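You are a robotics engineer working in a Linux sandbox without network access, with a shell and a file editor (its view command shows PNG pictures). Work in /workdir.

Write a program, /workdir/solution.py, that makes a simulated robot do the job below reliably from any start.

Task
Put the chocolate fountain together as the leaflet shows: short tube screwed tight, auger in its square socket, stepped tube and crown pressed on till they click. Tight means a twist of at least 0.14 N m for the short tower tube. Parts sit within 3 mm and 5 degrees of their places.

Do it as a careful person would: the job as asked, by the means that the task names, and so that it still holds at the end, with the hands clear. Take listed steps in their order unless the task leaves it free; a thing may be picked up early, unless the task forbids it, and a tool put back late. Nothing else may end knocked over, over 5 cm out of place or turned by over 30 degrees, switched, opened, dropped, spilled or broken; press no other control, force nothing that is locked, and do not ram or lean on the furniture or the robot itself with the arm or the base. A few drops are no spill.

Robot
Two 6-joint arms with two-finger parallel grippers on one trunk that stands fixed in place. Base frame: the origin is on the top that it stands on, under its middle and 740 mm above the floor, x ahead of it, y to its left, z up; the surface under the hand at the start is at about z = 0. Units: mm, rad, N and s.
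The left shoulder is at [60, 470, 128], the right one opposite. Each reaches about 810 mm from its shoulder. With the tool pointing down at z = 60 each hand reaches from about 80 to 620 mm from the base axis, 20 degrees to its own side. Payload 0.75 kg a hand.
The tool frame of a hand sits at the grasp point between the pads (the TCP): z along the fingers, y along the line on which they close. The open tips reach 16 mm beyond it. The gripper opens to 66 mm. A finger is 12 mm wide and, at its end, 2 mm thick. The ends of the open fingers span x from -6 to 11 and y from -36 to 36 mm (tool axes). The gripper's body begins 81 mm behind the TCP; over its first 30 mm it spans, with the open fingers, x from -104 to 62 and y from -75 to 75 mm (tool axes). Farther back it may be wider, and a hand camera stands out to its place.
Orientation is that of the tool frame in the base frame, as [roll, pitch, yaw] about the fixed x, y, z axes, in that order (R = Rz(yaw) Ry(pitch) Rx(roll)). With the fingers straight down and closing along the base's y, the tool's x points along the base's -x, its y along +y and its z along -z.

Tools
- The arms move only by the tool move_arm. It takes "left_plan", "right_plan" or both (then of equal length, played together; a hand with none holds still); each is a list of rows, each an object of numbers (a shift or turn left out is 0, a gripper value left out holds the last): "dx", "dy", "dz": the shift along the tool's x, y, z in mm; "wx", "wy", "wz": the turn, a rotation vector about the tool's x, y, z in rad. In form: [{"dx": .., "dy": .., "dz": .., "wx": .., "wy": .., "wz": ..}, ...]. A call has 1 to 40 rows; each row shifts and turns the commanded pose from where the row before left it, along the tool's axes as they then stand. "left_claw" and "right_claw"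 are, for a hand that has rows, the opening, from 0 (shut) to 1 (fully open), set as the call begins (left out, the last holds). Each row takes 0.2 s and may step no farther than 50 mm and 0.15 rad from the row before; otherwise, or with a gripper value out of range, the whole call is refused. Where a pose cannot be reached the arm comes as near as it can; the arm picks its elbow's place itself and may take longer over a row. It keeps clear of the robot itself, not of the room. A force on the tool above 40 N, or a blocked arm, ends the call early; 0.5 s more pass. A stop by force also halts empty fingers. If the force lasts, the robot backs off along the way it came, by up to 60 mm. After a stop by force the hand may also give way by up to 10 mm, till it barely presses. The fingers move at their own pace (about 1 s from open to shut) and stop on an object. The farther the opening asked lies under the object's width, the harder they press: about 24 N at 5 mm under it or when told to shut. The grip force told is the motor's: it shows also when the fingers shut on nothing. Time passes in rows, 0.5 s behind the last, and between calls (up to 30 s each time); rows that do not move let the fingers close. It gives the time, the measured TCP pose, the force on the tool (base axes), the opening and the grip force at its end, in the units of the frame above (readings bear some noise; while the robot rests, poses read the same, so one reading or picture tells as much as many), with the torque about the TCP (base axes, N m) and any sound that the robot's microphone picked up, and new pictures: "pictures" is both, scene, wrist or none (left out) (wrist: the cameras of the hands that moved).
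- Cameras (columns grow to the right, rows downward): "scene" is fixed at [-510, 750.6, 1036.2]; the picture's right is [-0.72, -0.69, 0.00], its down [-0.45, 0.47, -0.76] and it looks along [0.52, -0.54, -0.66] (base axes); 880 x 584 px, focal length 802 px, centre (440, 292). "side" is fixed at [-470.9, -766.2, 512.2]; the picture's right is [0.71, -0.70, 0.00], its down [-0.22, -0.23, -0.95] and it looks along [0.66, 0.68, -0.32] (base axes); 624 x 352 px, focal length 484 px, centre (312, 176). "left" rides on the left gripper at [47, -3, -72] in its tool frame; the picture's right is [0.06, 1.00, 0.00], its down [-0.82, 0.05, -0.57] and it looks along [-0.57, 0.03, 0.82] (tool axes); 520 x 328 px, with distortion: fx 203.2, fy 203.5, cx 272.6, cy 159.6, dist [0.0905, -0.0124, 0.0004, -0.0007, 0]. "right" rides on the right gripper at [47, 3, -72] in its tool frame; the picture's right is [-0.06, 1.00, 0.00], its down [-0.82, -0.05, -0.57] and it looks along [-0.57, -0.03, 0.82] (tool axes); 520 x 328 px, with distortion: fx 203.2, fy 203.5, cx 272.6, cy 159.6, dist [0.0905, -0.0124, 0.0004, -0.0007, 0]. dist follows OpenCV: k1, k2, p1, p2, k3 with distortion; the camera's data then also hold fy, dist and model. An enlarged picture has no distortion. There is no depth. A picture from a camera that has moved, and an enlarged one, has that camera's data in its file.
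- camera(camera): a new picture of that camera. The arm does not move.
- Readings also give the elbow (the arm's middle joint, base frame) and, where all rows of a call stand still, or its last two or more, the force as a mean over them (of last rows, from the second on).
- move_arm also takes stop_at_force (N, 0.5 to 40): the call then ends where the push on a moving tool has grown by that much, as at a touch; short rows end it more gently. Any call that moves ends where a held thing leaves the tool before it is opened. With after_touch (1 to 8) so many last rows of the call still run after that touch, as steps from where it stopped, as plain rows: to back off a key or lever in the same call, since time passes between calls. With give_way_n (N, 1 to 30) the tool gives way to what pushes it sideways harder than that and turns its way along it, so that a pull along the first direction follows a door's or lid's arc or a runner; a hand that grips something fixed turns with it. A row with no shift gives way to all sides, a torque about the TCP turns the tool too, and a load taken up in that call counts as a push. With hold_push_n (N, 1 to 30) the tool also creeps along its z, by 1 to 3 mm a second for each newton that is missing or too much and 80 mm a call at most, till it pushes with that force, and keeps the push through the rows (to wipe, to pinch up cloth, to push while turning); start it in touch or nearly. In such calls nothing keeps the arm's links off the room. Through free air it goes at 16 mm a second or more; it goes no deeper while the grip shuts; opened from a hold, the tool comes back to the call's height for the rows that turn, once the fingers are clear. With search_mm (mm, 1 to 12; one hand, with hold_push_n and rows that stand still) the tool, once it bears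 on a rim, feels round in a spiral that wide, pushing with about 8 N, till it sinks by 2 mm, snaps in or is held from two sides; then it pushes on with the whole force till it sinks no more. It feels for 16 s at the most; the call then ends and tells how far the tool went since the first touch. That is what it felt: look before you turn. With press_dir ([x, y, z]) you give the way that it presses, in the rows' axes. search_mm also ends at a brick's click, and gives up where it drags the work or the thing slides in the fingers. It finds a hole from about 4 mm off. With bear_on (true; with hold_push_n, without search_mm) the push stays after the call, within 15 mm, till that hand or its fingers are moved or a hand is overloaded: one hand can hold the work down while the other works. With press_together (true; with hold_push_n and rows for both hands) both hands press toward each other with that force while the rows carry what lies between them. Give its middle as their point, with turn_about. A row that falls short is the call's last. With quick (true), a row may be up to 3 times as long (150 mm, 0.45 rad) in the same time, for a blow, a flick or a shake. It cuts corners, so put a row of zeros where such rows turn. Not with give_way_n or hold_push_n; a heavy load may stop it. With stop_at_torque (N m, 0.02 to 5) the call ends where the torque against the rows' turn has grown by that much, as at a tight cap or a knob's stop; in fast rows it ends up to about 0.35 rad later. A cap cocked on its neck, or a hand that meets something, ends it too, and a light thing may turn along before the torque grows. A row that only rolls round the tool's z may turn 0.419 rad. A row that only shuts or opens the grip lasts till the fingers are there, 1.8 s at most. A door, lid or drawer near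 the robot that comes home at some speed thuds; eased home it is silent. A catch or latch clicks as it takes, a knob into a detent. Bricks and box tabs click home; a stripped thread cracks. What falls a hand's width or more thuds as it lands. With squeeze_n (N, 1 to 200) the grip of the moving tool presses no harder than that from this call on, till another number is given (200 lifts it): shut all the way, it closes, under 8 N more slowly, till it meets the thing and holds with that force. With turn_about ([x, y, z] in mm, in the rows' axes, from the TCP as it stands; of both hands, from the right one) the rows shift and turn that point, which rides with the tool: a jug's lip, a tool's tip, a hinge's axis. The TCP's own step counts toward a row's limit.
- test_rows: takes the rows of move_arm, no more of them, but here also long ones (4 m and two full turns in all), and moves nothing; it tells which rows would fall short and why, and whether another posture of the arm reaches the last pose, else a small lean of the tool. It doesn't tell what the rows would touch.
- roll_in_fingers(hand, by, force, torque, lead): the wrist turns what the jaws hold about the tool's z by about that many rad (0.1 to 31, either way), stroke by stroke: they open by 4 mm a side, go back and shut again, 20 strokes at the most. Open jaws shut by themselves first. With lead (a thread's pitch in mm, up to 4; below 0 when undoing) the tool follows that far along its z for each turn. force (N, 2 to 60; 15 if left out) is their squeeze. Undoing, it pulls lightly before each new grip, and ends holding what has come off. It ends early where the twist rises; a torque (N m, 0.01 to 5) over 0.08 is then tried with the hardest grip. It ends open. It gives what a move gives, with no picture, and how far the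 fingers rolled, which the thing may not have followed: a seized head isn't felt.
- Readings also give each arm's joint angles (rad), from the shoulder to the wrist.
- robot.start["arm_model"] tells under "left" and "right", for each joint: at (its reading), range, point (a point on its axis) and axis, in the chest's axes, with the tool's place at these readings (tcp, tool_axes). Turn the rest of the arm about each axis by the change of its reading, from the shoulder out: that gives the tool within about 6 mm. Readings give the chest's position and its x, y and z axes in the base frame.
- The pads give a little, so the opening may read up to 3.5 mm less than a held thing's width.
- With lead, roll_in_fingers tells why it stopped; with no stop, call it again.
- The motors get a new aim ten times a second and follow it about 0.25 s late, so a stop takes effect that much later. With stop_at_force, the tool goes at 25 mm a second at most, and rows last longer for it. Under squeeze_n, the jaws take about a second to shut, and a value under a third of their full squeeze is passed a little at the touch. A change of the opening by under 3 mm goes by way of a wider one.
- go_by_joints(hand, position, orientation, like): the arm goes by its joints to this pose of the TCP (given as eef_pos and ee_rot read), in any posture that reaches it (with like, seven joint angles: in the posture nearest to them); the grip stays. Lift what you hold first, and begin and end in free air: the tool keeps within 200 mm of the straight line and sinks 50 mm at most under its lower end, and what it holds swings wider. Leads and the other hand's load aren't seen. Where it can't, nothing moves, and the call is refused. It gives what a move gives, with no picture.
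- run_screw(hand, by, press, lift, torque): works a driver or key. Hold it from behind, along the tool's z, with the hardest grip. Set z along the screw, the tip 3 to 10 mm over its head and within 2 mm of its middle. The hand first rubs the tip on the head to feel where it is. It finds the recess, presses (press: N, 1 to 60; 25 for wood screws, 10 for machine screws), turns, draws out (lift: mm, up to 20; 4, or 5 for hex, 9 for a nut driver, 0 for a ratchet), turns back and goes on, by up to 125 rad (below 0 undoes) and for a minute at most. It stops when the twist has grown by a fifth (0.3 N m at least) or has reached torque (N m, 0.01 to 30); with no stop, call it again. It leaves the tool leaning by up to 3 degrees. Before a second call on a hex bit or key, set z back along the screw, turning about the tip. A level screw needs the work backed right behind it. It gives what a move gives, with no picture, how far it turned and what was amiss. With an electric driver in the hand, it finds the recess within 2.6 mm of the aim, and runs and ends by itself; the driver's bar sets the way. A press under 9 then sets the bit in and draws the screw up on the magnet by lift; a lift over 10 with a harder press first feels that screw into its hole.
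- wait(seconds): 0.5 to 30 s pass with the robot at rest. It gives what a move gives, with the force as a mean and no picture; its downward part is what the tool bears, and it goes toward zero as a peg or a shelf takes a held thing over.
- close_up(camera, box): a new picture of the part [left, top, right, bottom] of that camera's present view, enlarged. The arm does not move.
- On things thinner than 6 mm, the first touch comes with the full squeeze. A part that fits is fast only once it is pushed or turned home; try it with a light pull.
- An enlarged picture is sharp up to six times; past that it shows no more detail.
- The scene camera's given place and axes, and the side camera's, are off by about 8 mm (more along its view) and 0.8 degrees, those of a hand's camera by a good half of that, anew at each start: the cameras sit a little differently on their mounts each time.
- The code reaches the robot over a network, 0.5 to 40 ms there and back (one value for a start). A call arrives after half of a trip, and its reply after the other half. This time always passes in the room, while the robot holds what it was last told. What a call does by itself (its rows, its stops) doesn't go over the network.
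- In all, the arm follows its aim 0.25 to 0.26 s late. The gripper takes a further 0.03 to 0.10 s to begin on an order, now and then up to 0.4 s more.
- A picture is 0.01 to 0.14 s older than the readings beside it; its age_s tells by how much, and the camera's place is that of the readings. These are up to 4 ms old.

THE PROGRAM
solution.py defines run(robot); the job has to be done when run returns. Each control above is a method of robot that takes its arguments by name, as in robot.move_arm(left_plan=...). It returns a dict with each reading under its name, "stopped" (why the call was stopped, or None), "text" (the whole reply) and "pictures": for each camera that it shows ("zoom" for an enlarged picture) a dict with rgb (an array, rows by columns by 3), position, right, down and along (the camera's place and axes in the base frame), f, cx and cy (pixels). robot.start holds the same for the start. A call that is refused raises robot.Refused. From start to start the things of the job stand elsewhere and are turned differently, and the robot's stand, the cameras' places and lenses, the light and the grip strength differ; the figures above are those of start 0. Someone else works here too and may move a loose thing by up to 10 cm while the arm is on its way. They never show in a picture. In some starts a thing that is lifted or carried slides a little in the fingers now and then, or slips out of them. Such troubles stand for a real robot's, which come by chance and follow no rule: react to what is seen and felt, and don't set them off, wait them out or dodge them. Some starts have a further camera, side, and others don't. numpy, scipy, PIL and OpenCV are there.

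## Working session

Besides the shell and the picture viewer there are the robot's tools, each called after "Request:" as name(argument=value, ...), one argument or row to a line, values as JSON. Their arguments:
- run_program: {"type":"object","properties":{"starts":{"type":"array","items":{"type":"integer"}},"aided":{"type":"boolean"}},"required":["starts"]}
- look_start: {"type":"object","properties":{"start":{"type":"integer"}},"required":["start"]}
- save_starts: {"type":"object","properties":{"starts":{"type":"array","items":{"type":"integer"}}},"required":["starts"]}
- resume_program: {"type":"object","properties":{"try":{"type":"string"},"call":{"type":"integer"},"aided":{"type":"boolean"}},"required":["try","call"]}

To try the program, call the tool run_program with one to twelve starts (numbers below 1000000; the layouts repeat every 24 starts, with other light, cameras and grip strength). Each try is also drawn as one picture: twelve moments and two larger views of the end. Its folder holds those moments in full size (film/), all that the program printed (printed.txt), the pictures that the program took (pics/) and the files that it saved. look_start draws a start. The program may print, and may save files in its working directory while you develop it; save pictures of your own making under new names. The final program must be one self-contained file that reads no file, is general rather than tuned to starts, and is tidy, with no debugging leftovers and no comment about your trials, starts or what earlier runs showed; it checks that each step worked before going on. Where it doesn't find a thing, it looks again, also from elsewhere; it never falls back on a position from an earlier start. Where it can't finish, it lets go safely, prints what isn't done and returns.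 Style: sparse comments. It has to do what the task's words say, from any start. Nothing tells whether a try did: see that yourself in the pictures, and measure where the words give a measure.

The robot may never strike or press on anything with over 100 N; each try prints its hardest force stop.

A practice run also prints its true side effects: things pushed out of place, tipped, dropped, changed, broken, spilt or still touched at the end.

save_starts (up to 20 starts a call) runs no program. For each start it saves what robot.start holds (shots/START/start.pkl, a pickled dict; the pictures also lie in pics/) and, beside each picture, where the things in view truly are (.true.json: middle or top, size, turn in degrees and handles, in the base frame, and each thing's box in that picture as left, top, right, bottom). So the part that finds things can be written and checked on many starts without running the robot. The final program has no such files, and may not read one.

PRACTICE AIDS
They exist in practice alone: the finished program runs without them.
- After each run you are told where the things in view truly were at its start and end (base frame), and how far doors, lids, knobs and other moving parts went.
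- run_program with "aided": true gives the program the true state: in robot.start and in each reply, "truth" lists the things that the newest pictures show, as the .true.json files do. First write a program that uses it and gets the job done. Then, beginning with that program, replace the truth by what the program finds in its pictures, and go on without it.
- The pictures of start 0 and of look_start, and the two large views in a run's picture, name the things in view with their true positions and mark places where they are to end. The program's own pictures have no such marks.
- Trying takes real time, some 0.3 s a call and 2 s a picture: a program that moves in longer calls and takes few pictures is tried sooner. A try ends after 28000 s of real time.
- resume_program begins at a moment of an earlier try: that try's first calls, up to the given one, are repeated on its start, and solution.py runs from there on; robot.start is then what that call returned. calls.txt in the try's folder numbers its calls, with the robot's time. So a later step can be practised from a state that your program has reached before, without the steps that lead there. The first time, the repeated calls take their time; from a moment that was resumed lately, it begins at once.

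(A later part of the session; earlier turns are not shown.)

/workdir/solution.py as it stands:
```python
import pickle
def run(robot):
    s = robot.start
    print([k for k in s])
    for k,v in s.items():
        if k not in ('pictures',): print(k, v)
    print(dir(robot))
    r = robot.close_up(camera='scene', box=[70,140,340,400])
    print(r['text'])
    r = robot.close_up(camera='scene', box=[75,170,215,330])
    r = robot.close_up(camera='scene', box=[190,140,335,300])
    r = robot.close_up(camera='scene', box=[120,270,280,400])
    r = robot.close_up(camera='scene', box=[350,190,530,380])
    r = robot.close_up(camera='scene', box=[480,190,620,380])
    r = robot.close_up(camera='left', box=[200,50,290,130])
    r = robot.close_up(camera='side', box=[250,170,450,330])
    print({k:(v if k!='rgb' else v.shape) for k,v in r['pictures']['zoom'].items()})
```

View /workdir/runs/002_start0/pics/001_zoom.png

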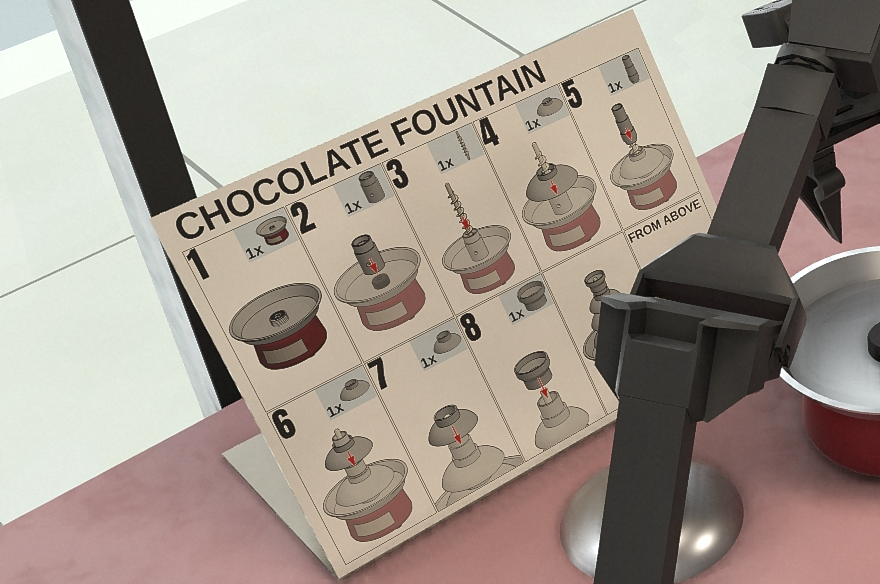

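View /workdir/runs/002_start0/pics/005_zoom.png

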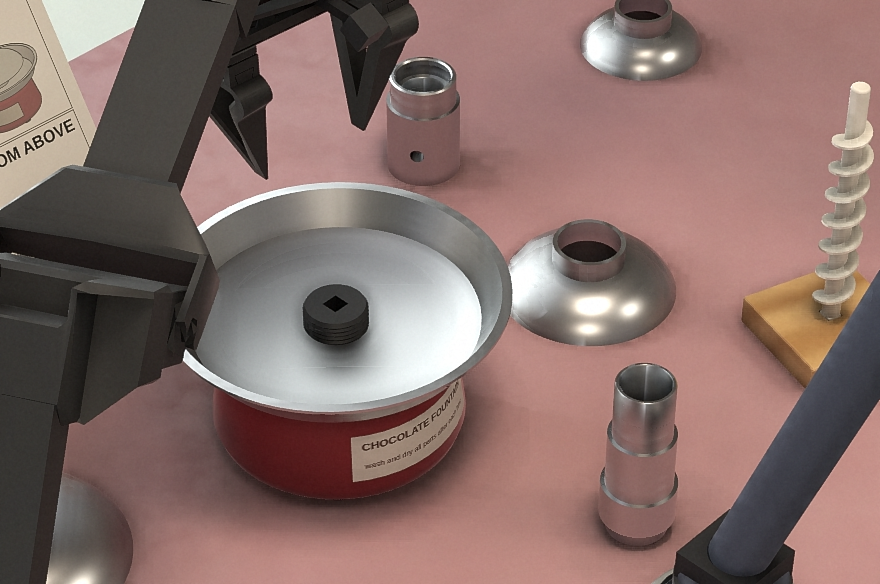

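View /workdir/runs/002_start0/pics/006_zoom.png

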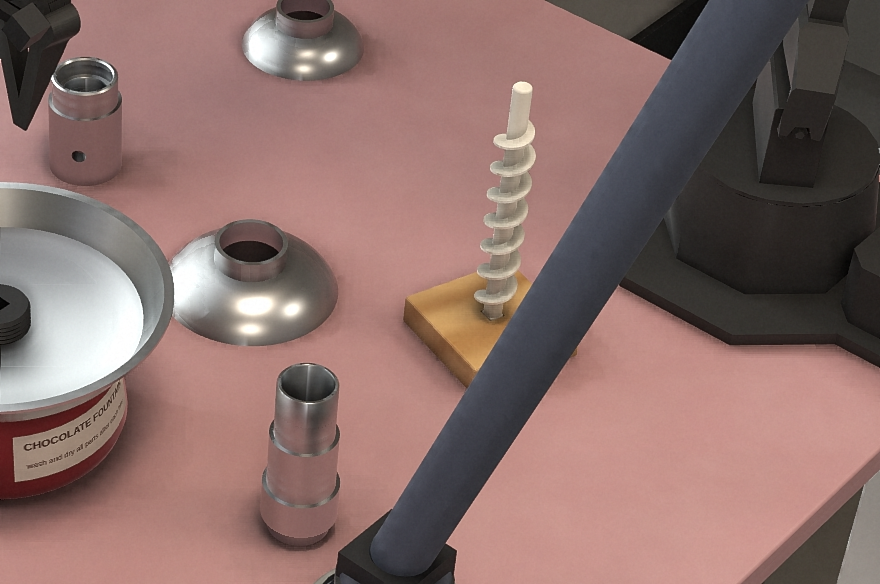

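View /workdir/runs/002_start0/pics/007_zoom.png

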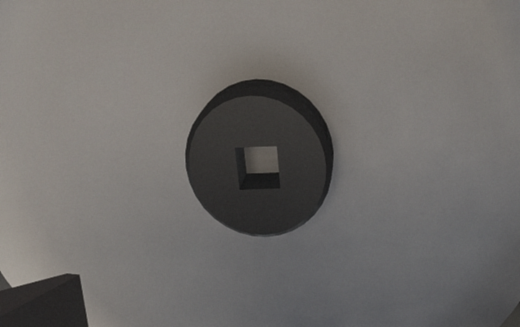

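View /workdir/runs/002_start0/film.png

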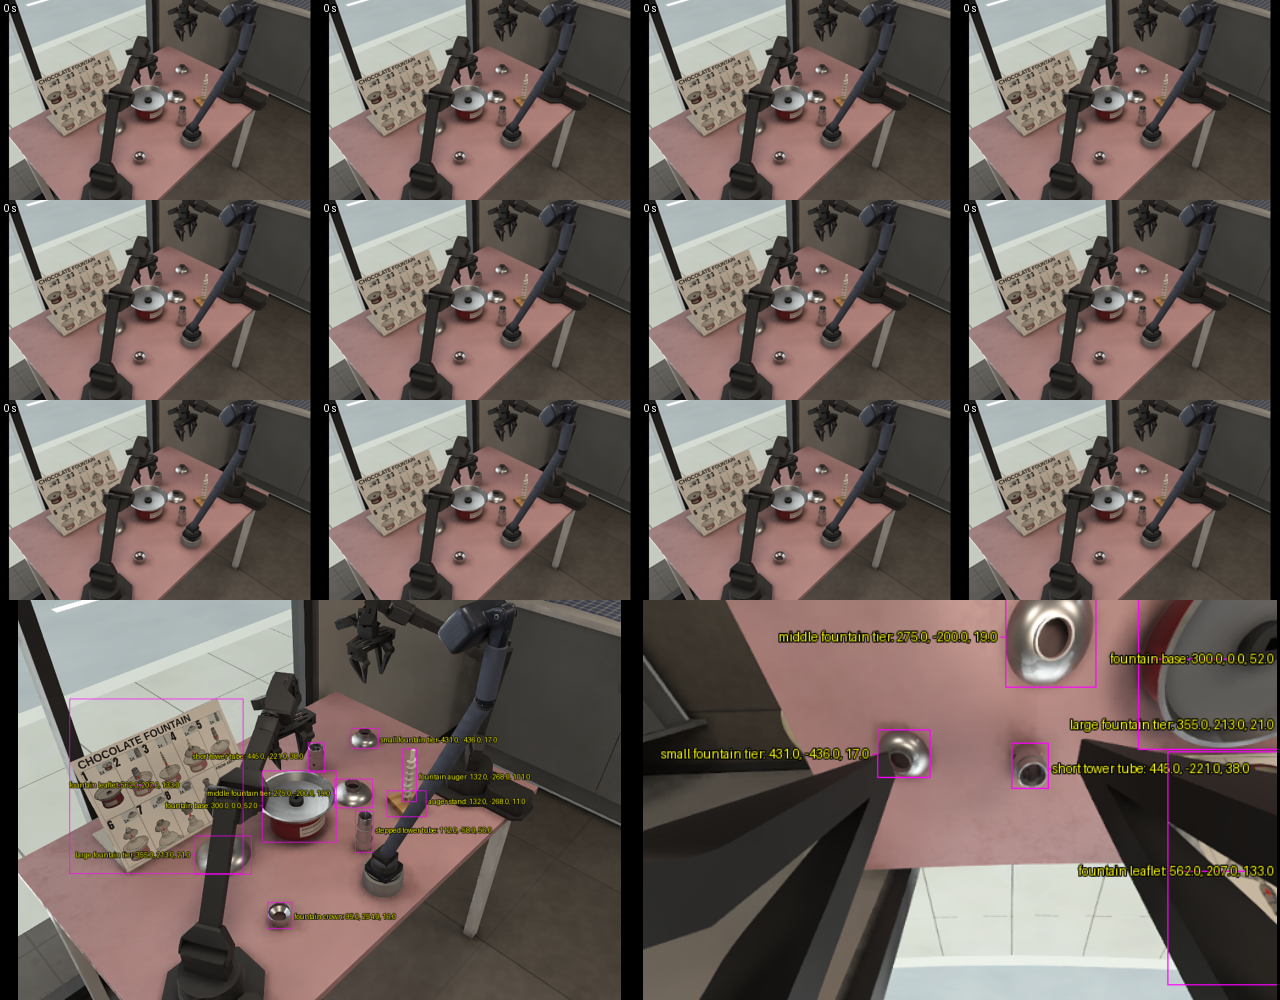

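```bash
cd /workdir; cat > /tmp/ov.py <<'EOF'
import pickle, json, numpy as np, cv2, glob
ims=[]
for s in range(12):
    d=pickle.load(open(f'shots/{s}/start.pkl','rb'))
    print('---',s, list(d['pictures']), d['left_eef_pos'], d['right_eef_pos'], d['chest position'], d['chest axes'][0])
    p=d['pictures']['scene']; print('  scene',p['position'],p['along'],p['f'],p['rgb'].shape)
    if 'side' in d['pictures']:
        p=d['pictures']['side']; print('  side',p['position'],p['along'],p['f'],p['rgb'].shape)
    p=d['pictures']['left']; print('  left',p['f'],p['cx'],p['cy'],p.get('dist'),p['rgb'].shape)
    T={}
    for f in glob.glob(f'shots/{s}/pics/*.true.json'):
        for t in json.load(open(f))['things']: T[t['name']]=t
    for n in sorted(T): print('  ',n,T[n]['centre'],T[n]['size'],T[n]['yaw'],T[n]['tilt'])
    ims.append(cv2.resize(d['pictures']['scene']['rgb'],(660,438))[:,:,::-1])
for k in range(2):
    m=np.vstack([np.hstack(ims[k*6+i*2:k*6+i*2+2]) for i in range(3)])
    cv2.imwrite(f'/tmp/ov{k}.png',m)
EOF
python3 /tmp/ov.py
```

```text
--- 0 ['scene', 'right', 'left', 'side'] [286.5, 27.1, 245.4] [304.7, -287.0, 345.4] [0.0, 0.1, 128.2] [1.0, 0.0004, 0.0]
  scene [-510.   750.6 1036.2] [ 0.524  -0.544  -0.6554] 802.3 (584, 880, 3)
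  side [-470.9 -766.2  512.2] [ 0.6633  0.6775 -0.318 ] 483.6 (352, 624, 3)
  left 203.2 272.6 159.6 [ 0.0905 -0.0124  0.0004 -0.0007  0.    ] (328, 520, 3)
   auger stand [132.0, -268.0, 11.0] [80.0, 80.0, 21.0] -108.0 0
   fountain auger [132.0, -268.0, 101.0] [25.0, 25.0, 191.0] -108.0 0
   fountain base [300.0, 0.0, 52.0] [208.0, 203.0, 104.0] -90.0 0
   fountain crown [95.0, 254.0, 16.0] [54.0, 54.0, 32.0] 42.0 0
   fountain leaflet [562.0, 207.0, 133.0] [420.0, 193.0, 265.0] -92.0 0
   large fountain tier [355.0, 213.0, 21.0] [144.0, 144.0, 42.0] 3.0 0
   middle fountain tier [275.0, -200.0, 19.0] [116.0, 116.0, 38.0] -163.0 0
   short tower tube [445.0, -221.0, 38.0] [50.0, 50.0, 75.0] 94.0 0
   small fountain tier [431.0, -436.0, 17.0] [90.0, 90.0, 34.0] 7.0 0
   stepped tower tube [112.0, -58.0, 56.0] [45.0, 45.0, 112.0] -27.0 0
--- 1 ['scene', 'right', 'left', 'side'] [342.2, 86.1, 245.1] [299.9, -187.2, 247.6] [-0.2, 0.1, 127.9] [1.0, 0.0004, 0.0]
  scene [-262.7  627.2  807.3] [ 0.5029 -0.57   -0.6498] 662.5 (584, 880, 3)
  side [ 586.2 -808.3  398.2] [-0.4318  0.8478 -0.3078] 448.0 (352, 624, 3)
  left 203.2 272.6 159.6 [ 0.0905 -0.0124  0.0004 -0.0007  0.    ] (328, 520, 3)
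   auger stand [159.0, -334.0, 11.0] [80.0, 80.0, 21.0] -114.0 0
   fountain auger [159.0, -334.0, 101.0] [25.0, 25.0, 191.0] -114.0 0
   fountain base [300.0, 0.0, 52.0] [208.0, 203.0, 104.0] -90.0 0
   fountain crown [294.0, 397.0, 16.0] [54.0, 54.0, 32.0] 128.0 0
   fountain leaflet [585.0, 317.0, 133.0] [420.0, 193.0, 265.0] -91.0 0
   large fountain tier [347.0, 222.0, 21.0] [144.0, 144.0, 42.0] -44.0 0
   middle fountain tier [519.0, -161.0, 19.0] [116.0, 116.0, 38.0] 16.0 0
   short tower tube [90.0, -203.0, 38.0] [50.0, 50.0, 75.0] -126.0 0
   small fountain tier [304.0, -304.0, 17.0] [90.0, 90.0, 34.0] 10.0 0
   stepped tower tube [147.0, 256.0, 56.0] [45.0, 45.0, 112.0] 92.0 0
--- 2 ['scene', 'right', 'left', 'side'] [337.9, 102.5, 246.0] [334.8, -249.4, 247.6] [0.1, -0.1, 127.9] [1.0, 0.0, 0.0]
  scene [-574.9  854.2 1509.2] [ 0.4823 -0.4726 -0.7376] 802.3 (584, 880, 3)
  side [-25.5 905.5 475.6] [ 0.3401 -0.8741 -0.3467] 483.6 (352, 624, 3)
  left 203.2 272.6 159.6 [ 0.0905 -0.0124  0.0004 -0.0007  0.    ] (328, 520, 3)
   auger stand [159.0, -254.0, 11.0] [80.0, 80.0, 21.0] -76.0 0
   fountain auger [159.0, -254.0, 101.0] [25.0, 25.0, 191.0] -76.0 0
   fountain base [300.0, -50.0, 52.0] [208.0, 203.0, 104.0] -90.0 0
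   fountain crown [328.0, 345.0, 16.0] [54.0, 54.0, 32.0] 83.0 0
   fountain leaflet [596.0, 291.0, 133.0] [420.0, 193.0, 265.0] -92.0 0
   large fountain tier [294.0, 195.0, 21.0] [144.0, 144.0, 42.0] 56.0 0
   middle fountain tier [500.0, -281.0, 19.0] [116.0, 116.0, 38.0] 178.0 0
   short tower tube [143.0, -31.0, 38.0] [50.0, 50.0, 75.0] -34.0 0
   small fountain tier [334.0, -500.0, 17.0] [90.0, 90.0, 34.0] 163.0 0
   stepped tower tube [118.0, 111.0, 56.0] [45.0, 45.0, 112.0] 144.0 0
--- 3 ['scene', 'right', 'left', 'side'] [300.1, 469.2, 320.9] [273.8, -224.6, 326.6] [0.0, 0.1, 128.0] [1.0, 0.0, 0.0]
  scene [-250.5 -454.2  855.8] [ 0.4224  0.5162 -0.7451] 600.2 (584, 880, 3)
  side [-696.6 -817.6  523.5] [ 0.6865  0.6701 -0.2822] 483.6 (352, 624, 3)
  left 203.2 272.6 159.6 [ 0.0905 -0.0124  0.0004 -0.0007  0.    ] (328, 520, 3)
   auger stand [87.0, -116.0, 11.0] [80.0, 80.0, 21.0] -75.0 0
   fountain auger [87.0, -116.0, 101.0] [25.0, 25.0, 191.0] -75.0 0
   fountain base [300.0, 50.0, 52.0] [208.0, 203.0, 104.0] -90.0 0
   fountain crown [107.0, 172.0, 16.0] [54.0, 54.0, 32.0] 89.0 0
   fountain leaflet [573.0, 246.0, 133.0] [420.0, 193.0, 265.0] -88.0 0
   large fountain tier [287.0, 288.0, 21.0] [144.0, 144.0, 42.0] -105.0 0
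   middle fountain tier [478.0, -182.0, 19.0] [116.0, 116.0, 38.0] 80.0 0
   short tower tube [157.0, -295.0, 38.0] [50.0, 50.0, 75.0] -137.0 0
   small fountain tier [207.0, -153.0, 17.0] [90.0, 90.0, 34.0] 7.0 0
   stepped tower tube [100.0, 46.0, 56.0] [45.0, 45.0, 112.0] -96.0 0
--- 4 ['scene', 'right', 'left', 'side'] [348.2, 58.3, 245.1] [387.2, -347.7, 277.7] [0.2, 0.1, 127.9] [1.0, 0.0004, 0.0]
  scene [-163.4  729.5  778.5] [ 0.4783 -0.6154 -0.6265] 721.3 (584, 880, 3)
  side [ -616.3 -1022.3   525.5] [ 0.6285  0.7316 -0.2641] 483.6 (352, 624, 3)
  left 203.2 272.6 159.6 [ 0.0905 -0.0124  0.0004 -0.0007  0.    ] (328, 520, 3)
   auger stand [137.0, -176.0, 11.0] [80.0, 80.0, 21.0] -114.0 0
   fountain auger [137.0, -176.0, 101.0] [25.0, 25.0, 191.0] -114.0 0
   fountain base [300.0, 0.0, 52.0] [208.0, 203.0, 104.0] -90.0 0
   fountain crown [114.0, 284.0, 16.0] [54.0, 54.0, 32.0] 106.0 0
   fountain leaflet [545.0, 314.0, 133.0] [420.0, 193.0, 265.0] -92.0 0
   large fountain tier [296.0, 230.0, 21.0] [144.0, 144.0, 42.0] 172.0 0
   middle fountain tier [368.0, -227.0, 19.0] [116.0, 116.0, 38.0] 132.0 0
   short tower tube [502.0, -297.0, 38.0] [50.0, 50.0, 75.0] 82.0 0
   small fountain tier [388.0, -400.0, 17.0] [90.0, 90.0, 34.0] -139.0 0
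   stepped tower tube [253.0, 365.0, 56.0] [45.0, 45.0, 112.0] 28.0 0
--- 5 ['scene', 'right', 'left', 'side'] [346.3, 66.6, 244.9] [349.1, -279.9, 282.2] [-0.0, 0.0, 128.1] [1.0, 0.0, 0.0]
  scene [-347.8  878.4 1089.5] [ 0.4116 -0.6022 -0.6841] 802.3 (584, 880, 3)
  side [ -526.1 -1130.1   569.1] [ 0.5187  0.7984 -0.3057] 483.6 (352, 624, 3)
  left 203.2 272.6 159.6 [ 0.0905 -0.0124  0.0004 -0.0007  0.    ] (328, 520, 3)
   auger stand [98.0, -260.0, 11.0] [80.0, 80.0, 21.0] -99.0 0
   fountain auger [98.0, -260.0, 101.0] [25.0, 25.0, 191.0] -99.0 0
   fountain base [300.0, 0.0, 52.0] [208.0, 203.0, 104.0] -90.0 0
   fountain crown [133.0, 288.0, 16.0] [54.0, 54.0, 32.0] 94.0 0
   fountain leaflet [580.0, 295.0, 133.0] [420.0, 193.0, 265.0] -92.0 0
   large fountain tier [310.0, 267.0, 21.0] [144.0, 144.0, 42.0] -84.0 0
   middle fountain tier [453.0, -196.0, 19.0] [116.0, 116.0, 38.0] 83.0 0
   short tower tube [213.0, -167.0, 38.0] [50.0, 50.0, 75.0] -87.0 0
   small fountain tier [243.0, -438.0, 17.0] [90.0, 90.0, 34.0] -90.0 0
   stepped tower tube [171.0, 156.0, 56.0] [45.0, 45.0, 112.0] 53.0 0
--- 6 ['scene', 'right', 'left', 'side'] [313.8, 163.2, 246.6] [277.0, -77.4, 274.0] [0.1, -0.0, 128.1] [1.0, 0.0, 0.0]
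  scene [-473.4  716.1 1129.1] [ 0.525  -0.4376 -0.73  ] 802.3 (584, 880, 3)
  side [-365.  1145.2  611.7] [ 0.4722 -0.8064 -0.3561] 483.6 (352, 624, 3)
  left 203.2 272.6 159.6 [ 0.0905 -0.0124  0.0004 -0.0007  0.    ] (328, 520, 3)
   auger stand [284.0, -207.0, 11.0] [80.0, 80.0, 21.0] -60.0 0
   fountain auger [284.0, -207.0, 101.0] [25.0, 25.0, 191.0] -60.0 0
   fountain base [300.0, 0.0, 52.0] [208.0, 203.0, 104.0] -90.0 0
   fountain crown [41.0, 295.0, 16.0] [54.0, 54.0, 32.0] -167.0 0
   fountain leaflet [582.0, 286.0, 133.0] [420.0, 193.0, 265.0] -90.0 0
   large fountain tier [335.0, 292.0, 21.0] [144.0, 144.0, 42.0] -41.0 0
   middle fountain tier [525.0, -141.0, 19.0] [116.0, 116.0, 38.0] 3.0 0
   short tower tube [130.0, 104.0, 38.0] [50.0, 50.0, 75.0] 157.0 0
   small fountain tier [306.0, -420.0, 17.0] [90.0, 90.0, 34.0] -34.0 0
   stepped tower tube [119.0, 19.0, 56.0] [45.0, 45.0, 112.0] -153.0 0
--- 7 ['scene', 'right', 'left', 'side'] [379.5, 643.2, 231.8] [356.7, -290.9, 247.5] [-0.0, 0.0, 128.0] [1.0, 0.0004, 0.0]
  scene [-275.  -585.8 1016.7] [ 0.4876  0.4711 -0.735 ] 785.2 (584, 880, 3)
  side [-404.8 -878.4  454.4] [ 0.6035  0.7509 -0.2682] 483.6 (352, 624, 3)
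  left 203.2 272.6 159.6 [ 0.0905 -0.0124  0.0004 -0.0007  0.    ] (328, 520, 3)
   auger stand [224.0, -252.0, 11.0] [80.0, 80.0, 21.0] -123.0 0
   fountain auger [224.0, -252.0, 101.0] [25.0, 25.0, 191.0] -123.0 0
   fountain base [300.0, 0.0, 52.0] [208.0, 203.0, 104.0] -90.0 0
   fountain crown [263.0, 246.0, 16.0] [54.0, 54.0, 32.0] -91.0 0
   fountain leaflet [595.0, 298.0, 133.0] [420.0, 193.0, 265.0] -93.0 0
   large fountain tier [341.0, 395.0, 21.0] [144.0, 144.0, 42.0] -105.0 0
   middle fountain tier [453.0, -205.0, 19.0] [116.0, 116.0, 38.0] 79.0 0
   short tower tube [10.0, -113.0, 38.0] [50.0, 50.0, 75.0] -60.0 0
   small fountain tier [421.0, -431.0, 17.0] [90.0, 90.0, 34.0] 130.0 0
   stepped tower tube [483.0, -8.0, 56.0] [45.0, 45.0, 112.0] -132.0 0
--- 8 ['scene', 'right', 'left', 'side'] [346.5, 67.4, 245.5] [293.6, -196.8, 278.6] [-0.0, -0.0, 128.1] [1.0, 0.0004, 0.0]
  scene [-179.1  596.2  944.4] [ 0.3874 -0.4671 -0.7949] 629.8 (584, 880, 3)
  side [308.6 952.5 600.4] [-0.0959 -0.8541 -0.5112] 380.8 (352, 624, 3)
  left 203.2 272.6 159.6 [ 0.0905 -0.0124  0.0004 -0.0007  0.    ] (328, 520, 3)
   auger stand [198.0, -263.0, 11.0] [80.0, 80.0, 21.0] -86.0 0
   fountain auger [198.0, -263.0, 101.0] [25.0, 25.0, 191.0] -86.0 0
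   fountain base [300.0, 50.0, 52.0] [208.0, 203.0, 104.0] -90.0 0
   fountain crown [178.0, 305.0, 16.0] [54.0, 54.0, 32.0] -30.0 0
   fountain leaflet [596.0, 303.0, 133.0] [420.0, 193.0, 265.0] -89.0 0
   large fountain tier [348.0, 347.0, 21.0] [144.0, 144.0, 42.0] -153.0 0
   middle fountain tier [390.0, -210.0, 19.0] [116.0, 116.0, 38.0] 36.0 0
   short tower tube [167.0, -152.0, 38.0] [50.0, 50.0, 75.0] -178.0 0
   small fountain tier [260.0, -435.0, 17.0] [90.0, 90.0, 34.0] -57.0 0
   stepped tower tube [210.0, 529.0, 56.0] [45.0, 45.0, 112.0] -34.0 0
--- 9 ['scene', 'right', 'left', 'side'] [396.6, 471.9, 283.8] [313.0, -278.0, 289.9] [0.1, -0.0, 128.1] [1.0, 0.0004, 0.0]
  scene [-353.7 -537.5  732.9] [ 0.5463  0.5882 -0.5964] 778.8 (584, 880, 3)
  side [ 477.7 -831.8  522.4] [-0.256   0.8278 -0.4992] 413.9 (352, 624, 3)
  left 203.2 272.6 159.6 [ 0.0905 -0.0124  0.0004 -0.0007  0.    ] (328, 520, 3)
   auger stand [135.0, -332.0, 11.0] [80.0, 80.0, 21.0] -111.0 0
   fountain auger [135.0, -332.0, 101.0] [25.0, 25.0, 191.0] -111.0 0
   fountain base [300.0, -50.0, 52.0] [208.0, 203.0, 104.0] -90.0 0
   fountain crown [197.0, 358.0, 16.0] [54.0, 54.0, 32.0] -79.0 0
   fountain leaflet [557.0, 174.0, 133.0] [420.0, 193.0, 265.0] -102.0 0
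   large fountain tier [315.0, 212.0, 21.0] [144.0, 144.0, 42.0] 80.0 0
   middle fountain tier [458.0, -283.0, 19.0] [116.0, 116.0, 38.0] -86.0 0
   short tower tube [272.0, -257.0, 38.0] [50.0, 50.0, 75.0] 174.0 0
   small fountain tier [297.0, -368.0, 17.0] [90.0, 90.0, 34.0] 71.0 0
   stepped tower tube [159.0, 159.0, 56.0] [45.0, 45.0, 112.0] -27.0 0
--- 10 ['scene', 'right', 'left', 'side'] [282.1, 63.7, 273.3] [302.4, -184.4, 289.1] [0.1, -0.0, 128.1] [1.0, 0.0004, 0.0]
  scene [-410.1  614.3 1229. ] [ 0.4421 -0.406  -0.7998] 802.3 (584, 880, 3)
  side [ 350.2 -968.5  465.5] [-0.1489  0.8982 -0.4136] 451.6 (352, 624, 3)
  left 203.2 272.6 159.6 [ 0.0905 -0.0124  0.0004 -0.0007  0.    ] (328, 520, 3)
   auger stand [213.0, -309.0, 11.0] [80.0, 80.0, 21.0] -97.0 0
   fountain auger [213.0, -309.0, 101.0] [25.0, 25.0, 191.0] -97.0 0
   fountain base [300.0, 0.0, 52.0] [208.0, 203.0, 104.0] -90.0 0
   fountain crown [114.0, 341.0, 16.0] [54.0, 54.0, 32.0] 97.0 0
   fountain leaflet [579.0, 186.0, 133.0] [420.0, 193.0, 265.0] -88.0 0
   large fountain tier [296.0, 342.0, 21.0] [144.0, 144.0, 42.0] -76.0 0
   middle fountain tier [486.0, -152.0, 19.0] [116.0, 116.0, 38.0] 7.0 0
   short tower tube [146.0, -151.0, 38.0] [50.0, 50.0, 75.0] 157.0 0
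   small fountain tier [443.0, -392.0, 17.0] [90.0, 90.0, 34.0] -43.0 0
   stepped tower tube [112.0, 162.0, 56.0] [45.0, 45.0, 112.0] -128.0 0
--- 11 ['scene', 'right', 'left', 'side'] [394.6, 471.4, 202.6] [279.8, -217.1, 293.9] [-0.0, 0.1, 128.0] [1.0, 0.0, 0.0]
  scene [-150.1  835.6 1268.7] [ 0.3101 -0.5345 -0.7862] 802.3 (584, 880, 3)
  side [ 532.1 -951.4  401.9] [-0.3114  0.8913 -0.3296] 418.3 (352, 624, 3)
  left 203.2 272.6 159.6 [ 0.0905 -0.0124  0.0004 -0.0007  0.    ] (328, 520, 3)
   auger stand [230.0, -256.0, 11.0] [80.0, 80.0, 21.0] -90.0 0
   fountain auger [230.0, -256.0, 101.0] [25.0, 25.0, 191.0] -90.0 0
   fountain base [300.0, 0.0, 52.0] [208.0, 203.0, 104.0] -90.0 0
   fountain crown [139.0, 176.0, 16.0] [54.0, 54.0, 32.0] 20.0 0
   fountain leaflet [585.0, 339.0, 133.0] [420.0, 193.0, 265.0] -93.0 0
   large fountain tier [316.0, 206.0, 21.0] [144.0, 144.0, 42.0] 167.0 0
   middle fountain tier [472.0, -218.0, 19.0] [116.0, 116.0, 38.0] -97.0 0
   short tower tube [462.0, -14.0, 38.0] [50.0, 50.0, 75.0] -144.0 0
   small fountain tier [518.0, -398.0, 17.0] [90.0, 90.0, 34.0] 89.0 0
   stepped tower tube [248.0, 410.0, 56.0] [45.0, 45.0, 112.0] 171.0 0
```

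View /tmp/ov0.png

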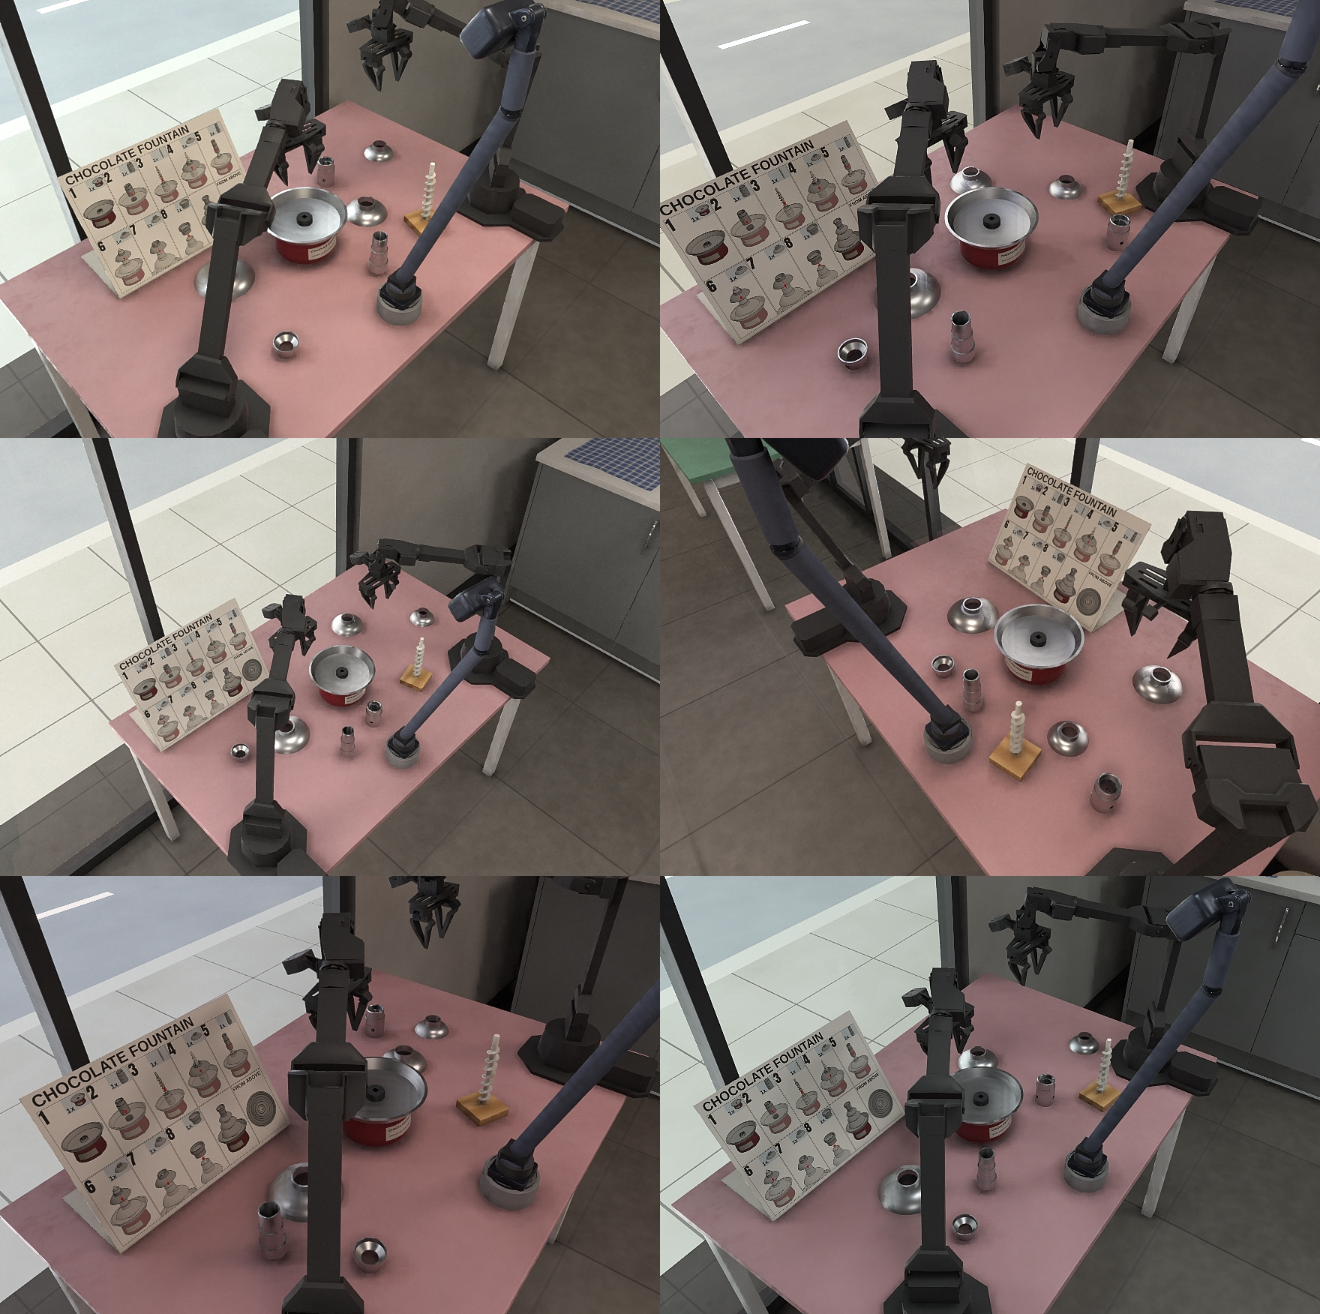

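View /tmp/ov1.png

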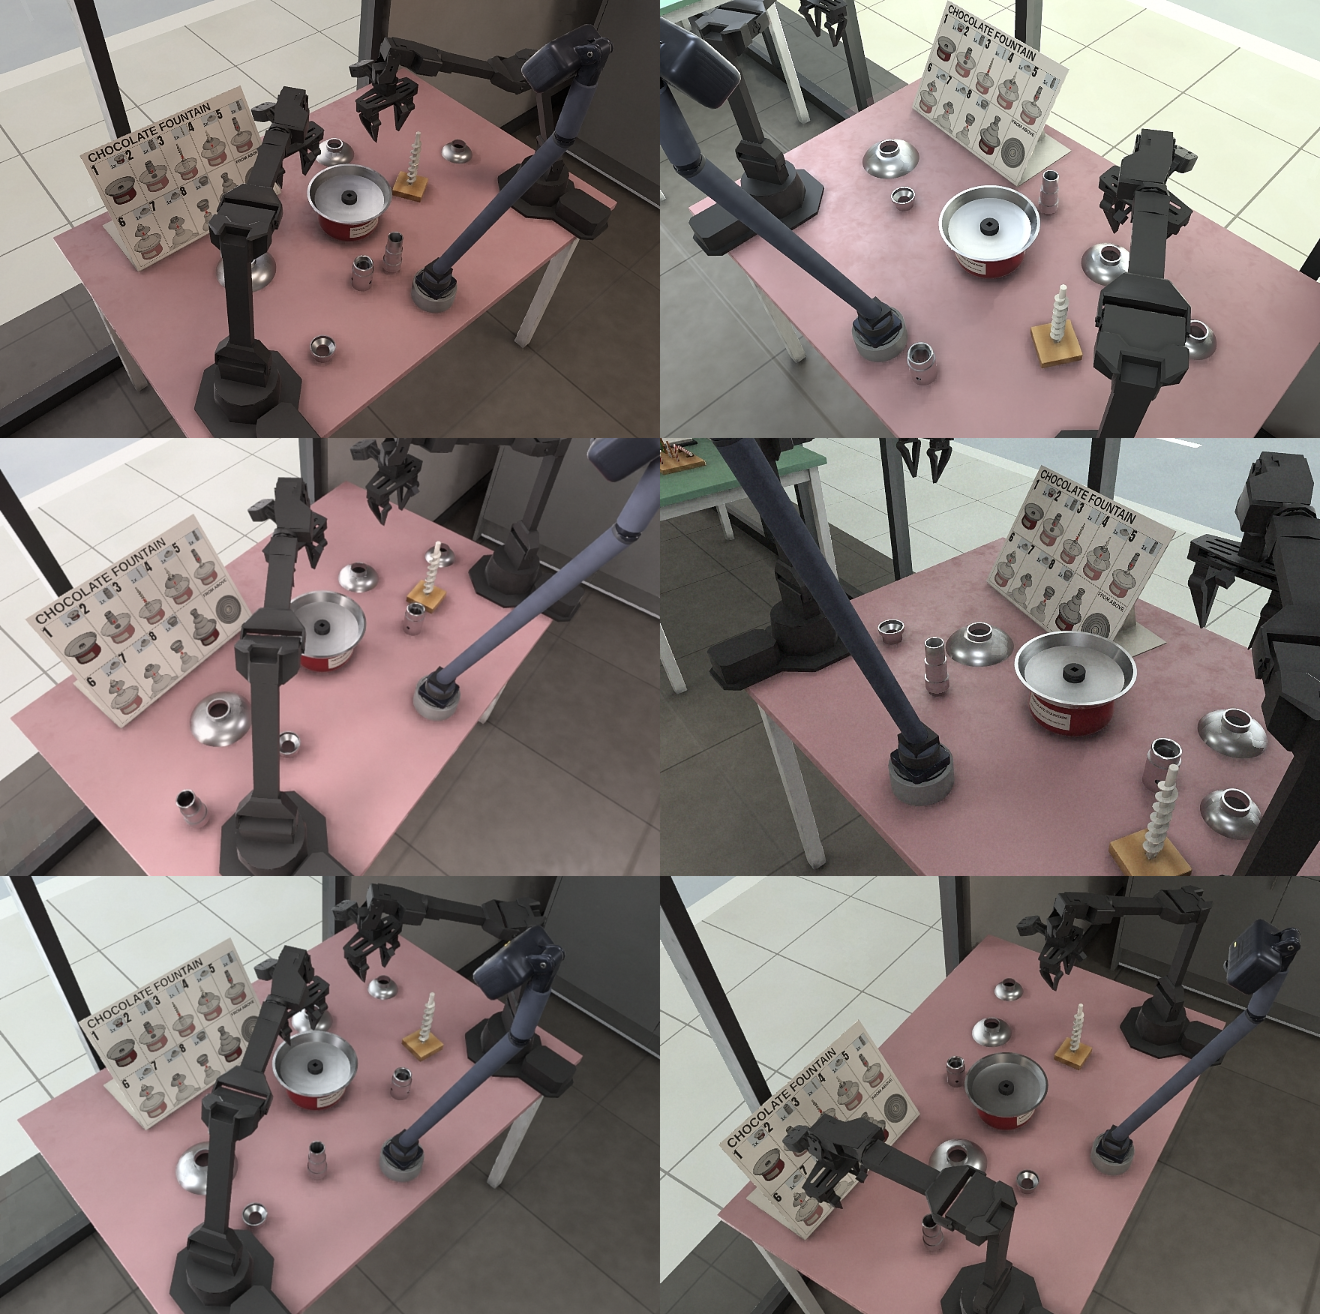

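```bash
mkdir -p /workdir/dev; cd /workdir/dev; cat > base0.py <<'EOF'
import pickle, time
import numpy as np, cv2
from scipy.spatial.transform import Rotation as Rot
np.set_printoptions(precision=3, suppress=True, linewidth=160)
def rv(v): return Rot.from_rotvec(v).as_matrix()
def vr(R): return Rot.from_matrix(R).as_rotvec()
def rpy(a): return Rot.from_euler('xyz', a).as_matrix()
DOWN = np.diag([-1., 1., -1.])
def Rz(a): return rv([0,0,a])
def Ry(a): return rv([0,a,0])
def proj(c, P):
    P=np.atleast_2d(P)-np.asarray(c['position'])
    x=P@np.asarray(c['right']); y=P@np.asarray(c['down']); z=P@np.asarray(c['along'])
    x=x/z; y=y/z
    if 'dist' in c:
        k1,k2,p1,p2,k3=c['dist']; r2=x*x+y*y; s=1+k1*r2+k2*r2*r2+k3*r2**3
        x,y=x*s+2*p1*x*y+p2*(r2+2*x*x), y*s+p1*(r2+2*y*y)+2*p2*x*y
    return np.stack([c['cx']+c['f']*x, c['cy']+c.get('fy',c['f'])*y],1), z
LOG=[]
class B:
    def __init__(s, robot):
        s.r=robot; s.last=robot.start; s.cams=dict(robot.start['pictures']); s.n=0
        s.truth={t['name']:t for t in robot.start.get('truth',[])}
        s.cmd={h:s.pose(h) for h in ('left','right')}
    def pose(s,h): return np.array(s.last[h+'_eef_pos'],float), rpy(s.last[h+'_ee_rot'])
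    def call(s,name,tag='',**k):
        r=getattr(s.r,name)(**k); s.n+=1
        if 'left_eef_pos' in r or 'right_eef_pos' in r:
            s.last={**s.last,**r}
        for c,p in r.get('pictures',{}).items():
            if c!='zoom': s.cams[c]=p
        for t in r.get('truth',[]): s.truth[t['name']]=t
        LOG.append(dict(n=s.n,name=name,tag=tag,args=k,reply=r,state={a:b for a,b in s.last.items() if a not in('pictures','text','truth')},cmd={h:(s.cmd[h][0].copy(),s.cmd[h][1].copy()) for h in s.cmd}))
        return r
    def rows(s,h,p,R,step=30,turn=0.1,n=None):
        p0,R0=s.cmd[h]; w=vr(R0.T@R)
        n=n or max(1,int(np.ceil(max(np.linalg.norm(p-p0)/step,np.linalg.norm(w)/turn))))
        out=[]
        for i in range(n):
            d=(R0@rv(w*i/n)).T@(p-p0)/n
            out.append(dict(dx=d[0],dy=d[1],dz=d[2],wx=w[0]/n,wy=w[1]/n,wz=w[2]/n))
        s.cmd[h]=(np.array(p,float),R)
        return [{a:float(b) for a,b in r.items()} for r in out]
    def go(s,h,p,R=None,step=30,turn=0.1,hold=0,claw=None,tag='',quiet=False,**k):
        R=s.cmd[h][1] if R is None else R
        rows=s.rows(h,np.array(p,float),R,step,turn)+[{'dx':0.}]*hold
        if claw is not None: k[h+'_claw']=claw
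        while rows:
            r=s.call('move_arm',tag,**{h+'_plan':rows[:40]},**k); rows=rows[40:]
            if r['stopped']: break
        if not quiet: s.show(h,r,tag)
        return r
    def show(s,h,r,tag=''):
        pm,Rm=s.pose(h); p,R=s.cmd[h]
        print(s.n,tag,h,'t',s.last['time_s'],'pos',pm,'err',pm-p,'rot',np.degrees(vr(Rm@R.T)).round(2),'F',s.last[h+'_ft_force'],'T',s.last[h+'_wrist_torque'],'w',s.last[h+'_grip_width'],s.last[h+'_grasp_force'],r['stopped'])
    def zoom(s,cam,P,rad,tag=''):
        c=s.cams[cam]
        if cam in('left','right'):
            c=dict(c); p,R=s.pose(cam); s0=s.r.start; R0=rpy(s0[cam+'_ee_rot']); c0=s0['pictures'][cam]
            M=R@R0.T
            c['position']=p+M@(c0['position']-np.array(s0[cam+'_eef_pos']))
            for a in('right','down','along'): c[a]=M@c0[a]
        uv,z=proj(c,P); u,v=uv[0]; hh=c['f']*rad/z[0]; H,W=c['rgb'].shape[:2]; hh=max(hh,H/12)
        box=[max(0,u-hh),max(0,v-hh),min(W,u+hh),min(H,v+hh)]
        try: return s.call('close_up',tag,camera=cam,box=[int(round(b)) for b in box])
        except s.r.Refused as e: print('refused',tag,e)
    def save(s): pickle.dump(dict(start=s.r.start,log=LOG),open('log.pkl','wb'))
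EOF
cat > e1.py <<'EOF'
def run(robot):
    b=B(robot)
    try:
        T=b.truth
        for n in ['short tower tube','stepped tower tube','fountain crown','large fountain tier','middle fountain tier','small fountain tier','fountain auger','fountain base']:
            for cam in ('scene','side'):
                b.zoom(cam,T[n]['centre'],max(T[n]['size'])*0.6,n+' '+cam)
        b.zoom('side',[300,-50,90],40,'boss side')
        b.zoom('scene',[300,-50,90],40,'boss scene')
        p,R=b.pose('right')
        b.zoom('side',p+[0,0,70],130,'hand side')
        p,R=b.pose('left')
        b.zoom('side',p+[0,0,70],130,'hand side')
        print(b.call('camera',camera='left')['text'])
        r=b.go('right',b.pose('right')[0],hold=1); print(r['text'])
        p0=b.pose('right')[0]
        for d in [(0,0,20),(0,0,0),(20,0,0),(0,0,0),(0,20,0),(0,0,0)]+[(i,0,0) for i in range(1,9)]+[(8-i,0,0) for i in range(1,9)]+[(0,i,0) for i in range(1,9)]+[(0,8-i,0) for i in range(1,9)]+[(0,0,i) for i in range(1,9)]+[(0,0,8-i) for i in range(1,9)]:
            b.go('right',p0+d,tag=str(d))
        print(b.call('test_rows',right_plan=[dict(dz=-400.)])['text'])
    finally: b.save()
EOF
cat base0.py e1.py > ../solution.py
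```

```text
(no output)
```

Request:
run_program(
  starts=[9],
  aided=true,
)

```text
start 9: the program ran to its end; ended at 41 s after 77 calls; force stops 0; side effects: none; picture: runs/003_start9/film.png
truly, at the start (base frame, mm): fountain auger middle [135.0, -332.0, 101.0], turned -111.0 degrees; large fountain tier middle [315.0, 212.0, 21.0], turned 80.0 degrees; middle fountain tier middle [458.0, -283.0, 19.0], turned -86.0 degrees; small fountain tier middle [297.0, -368.0, 17.0], turned 71.0 degrees; short tower tube middle [272.0, -257.0, 38.0], turned 174.0 degrees; stepped tower tube middle [159.0, 159.0, 56.0], turned -27.0 degrees; fountain crown middle [197.0, 358.0, 16.0], turned -79.0 degrees; auger stand middle [135.0, -332.0, 11.0], turned -111.0 degrees; fountain base middle [300.0, -50.0, 52.0], turned -90.0 degrees; fountain leaflet middle [557.0, 174.0, 133.0], turned -102.0 degrees
truly, at the end (base frame, mm): fountain auger middle [135.0, -332.0, 101.0], turned -111.0 degrees; large fountain tier middle [315.0, 212.0, 21.0], turned 80.0 degrees; middle fountain tier middle [458.0, -283.0, 19.0], turned -86.0 degrees; small fountain tier middle [297.0, -368.0, 17.0], turned 71.0 degrees; short tower tube middle [272.0, -257.0, 38.0], turned 174.0 degrees; stepped tower tube middle [159.0, 159.0, 56.0], turned -27.0 degrees; fountain crown middle [197.0, 358.0, 16.0], turned -79.0 degrees; auger stand middle [135.0, -332.0, 11.0], turned -111.0 degrees; fountain base middle [300.0, -50.0, 52.0], turned -90.0 degrees; fountain leaflet middle [557.0, 174.0, 133.0], turned -102.0 degrees
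2 (0, 0, 2) right t 30.6 pos [ 312.9 -276.9  288.1] err [ 0.2  1.3 -3.8] rot [-0.17  0.57 -0.11] F [0.0, 1.9, -2.5] T [0.05, -0.13, -0.14] w 66.0 0.0 None
63 (0, 0, 3) right t 31.3 pos [ 312.2 -277.5  288.6] err [-0.5  0.7 -4.3] rot [-0.4   0.69 -0.11] F [-1.8, 0.5, -4.4] T [0.02, -0.13, -0.12] w 66.0 0.0 None
64 (0, 0, 4) right t 32.0 pos [ 312.2 -277.5  289.6] err [-0.5  0.7 -4.3] rot [-0.29  0.69 -0.11] F [-1.9, -1.1, -5.8] T [0.04, -0.07, -0.13] w 66.0 0.0 None
65 (0, 0, 5) right t 32.7 pos [ 312.2 -277.6  291.3] err [-0.5  0.6 -3.6] rot [-0.29  0.63 -0.11] F [-3.6, -1.6, -6.4] T [0.06, -0.11, -0.09] w 66.0 0.2 None
66 (0, 0, 6) right t 33.4 pos [ 312.1 -277.6  292.3] err [-0.6  0.6 -3.6] rot [-0.29  0.63 -0.11] F [-2.5, -1.5, -5.6] T [0.06, -0.12, -0.11] w 66.0 0.2 None
67 (0, 0, 7) right t 34.2 pos [ 312.  -277.6  293.4] err [-0.7  0.6 -3.5] rot [-0.17  0.63 -0.11] F [-3.1, -1.9, -5.7] T [0.03, -0.12, -0.12] w 66.0 0.0 None
68 (0, 0, 8) right t 34.9 pos [ 311.8 -277.8  294.6] err [-0.9  0.4 -3.3] rot [-0.17  0.52 -0.11] F [-3.6, -1.1, -7.3] T [0.03, -0.06, -0.11] w 66.0 0.0 None
69 (0, 0, 7) right t 35.6 pos [ 311.8 -277.8  294.7] err [-0.9  0.4 -2.2] rot [-0.17  0.52 -0.11] F [-1.3, -0.4, -2.7] T [-0.08, 0.06, -0.12] w 66.0 0.1 None
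70 (0, 0, 6) right t 36.3 pos [ 312.3 -277.5  294.8] err [-0.4  0.7 -1.1] rot [-0.06  0.4  -0.11] F [0.0, 1.6, -0.6] T [-0.07, 0.09, -0.11] w 66.0 0.0 None
71 (0, 0, 5) right t 37.0 pos [ 313.1 -277.1  294.8] err [ 0.4  1.1 -0.1] rot [ 0.06  0.23 -0.12] F [3.8, 3.5, 3.7] T [-0.09, 0.04, -0.15] w 66.0 0.1 None
72 (0, 0, 4) right t 37.8 pos [ 313.6 -276.8  294.7] err [0.9 1.4 0.8] rot [ 0.11  0.11 -0.12] F [3.8, 5.5, 4.5] T [-0.08, 0.07, -0.15] w 66.0 0.0 None
73 (0, 0, 3) right t 38.5 pos [ 313.5 -277.   293. ] err [0.8 1.2 0.1] rot [ 0.11  0.23 -0.12] F [5.7, 4.3, 5.7] T [-0.07, 0.07, -0.07] w 66.0 0.1 None
74 (0, 0, 2) right t 39.2 pos [ 313.5 -277.   292.1] err [0.8 1.2 0.2] rot [ 0.06  0.23 -0.12] F [5.6, 4.7, 5.2] T [-0.07, 0.05, -0.1] w 66.0 0.0 None
75 (0, 0, 1) right t 39.9 pos [ 313.3 -276.7  290.9] err [0.6 1.5 0. ] rot [ 0.06  0.23 -0.12] F [7.4, 4.9, 5.4] T [-0.08, 0.05, -0.05] w 66.0 0.1 None
76 (0, 0, 0) right t 40.6 pos [ 313.6 -276.9  289.6] err [ 0.9  1.3 -0.3] rot [-0.    0.29 -0.11] F [6.8, 4.5, 4.3] T [-0.11, 0.05, -0.05] w 66.0 0.0 None
right hand would fall short: row 1 (row 1: joint 5 at its end (1 is at the shoulder); short by 294.0 mm and 0.0 rad; no clear posture reaches the last pose from here)
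```

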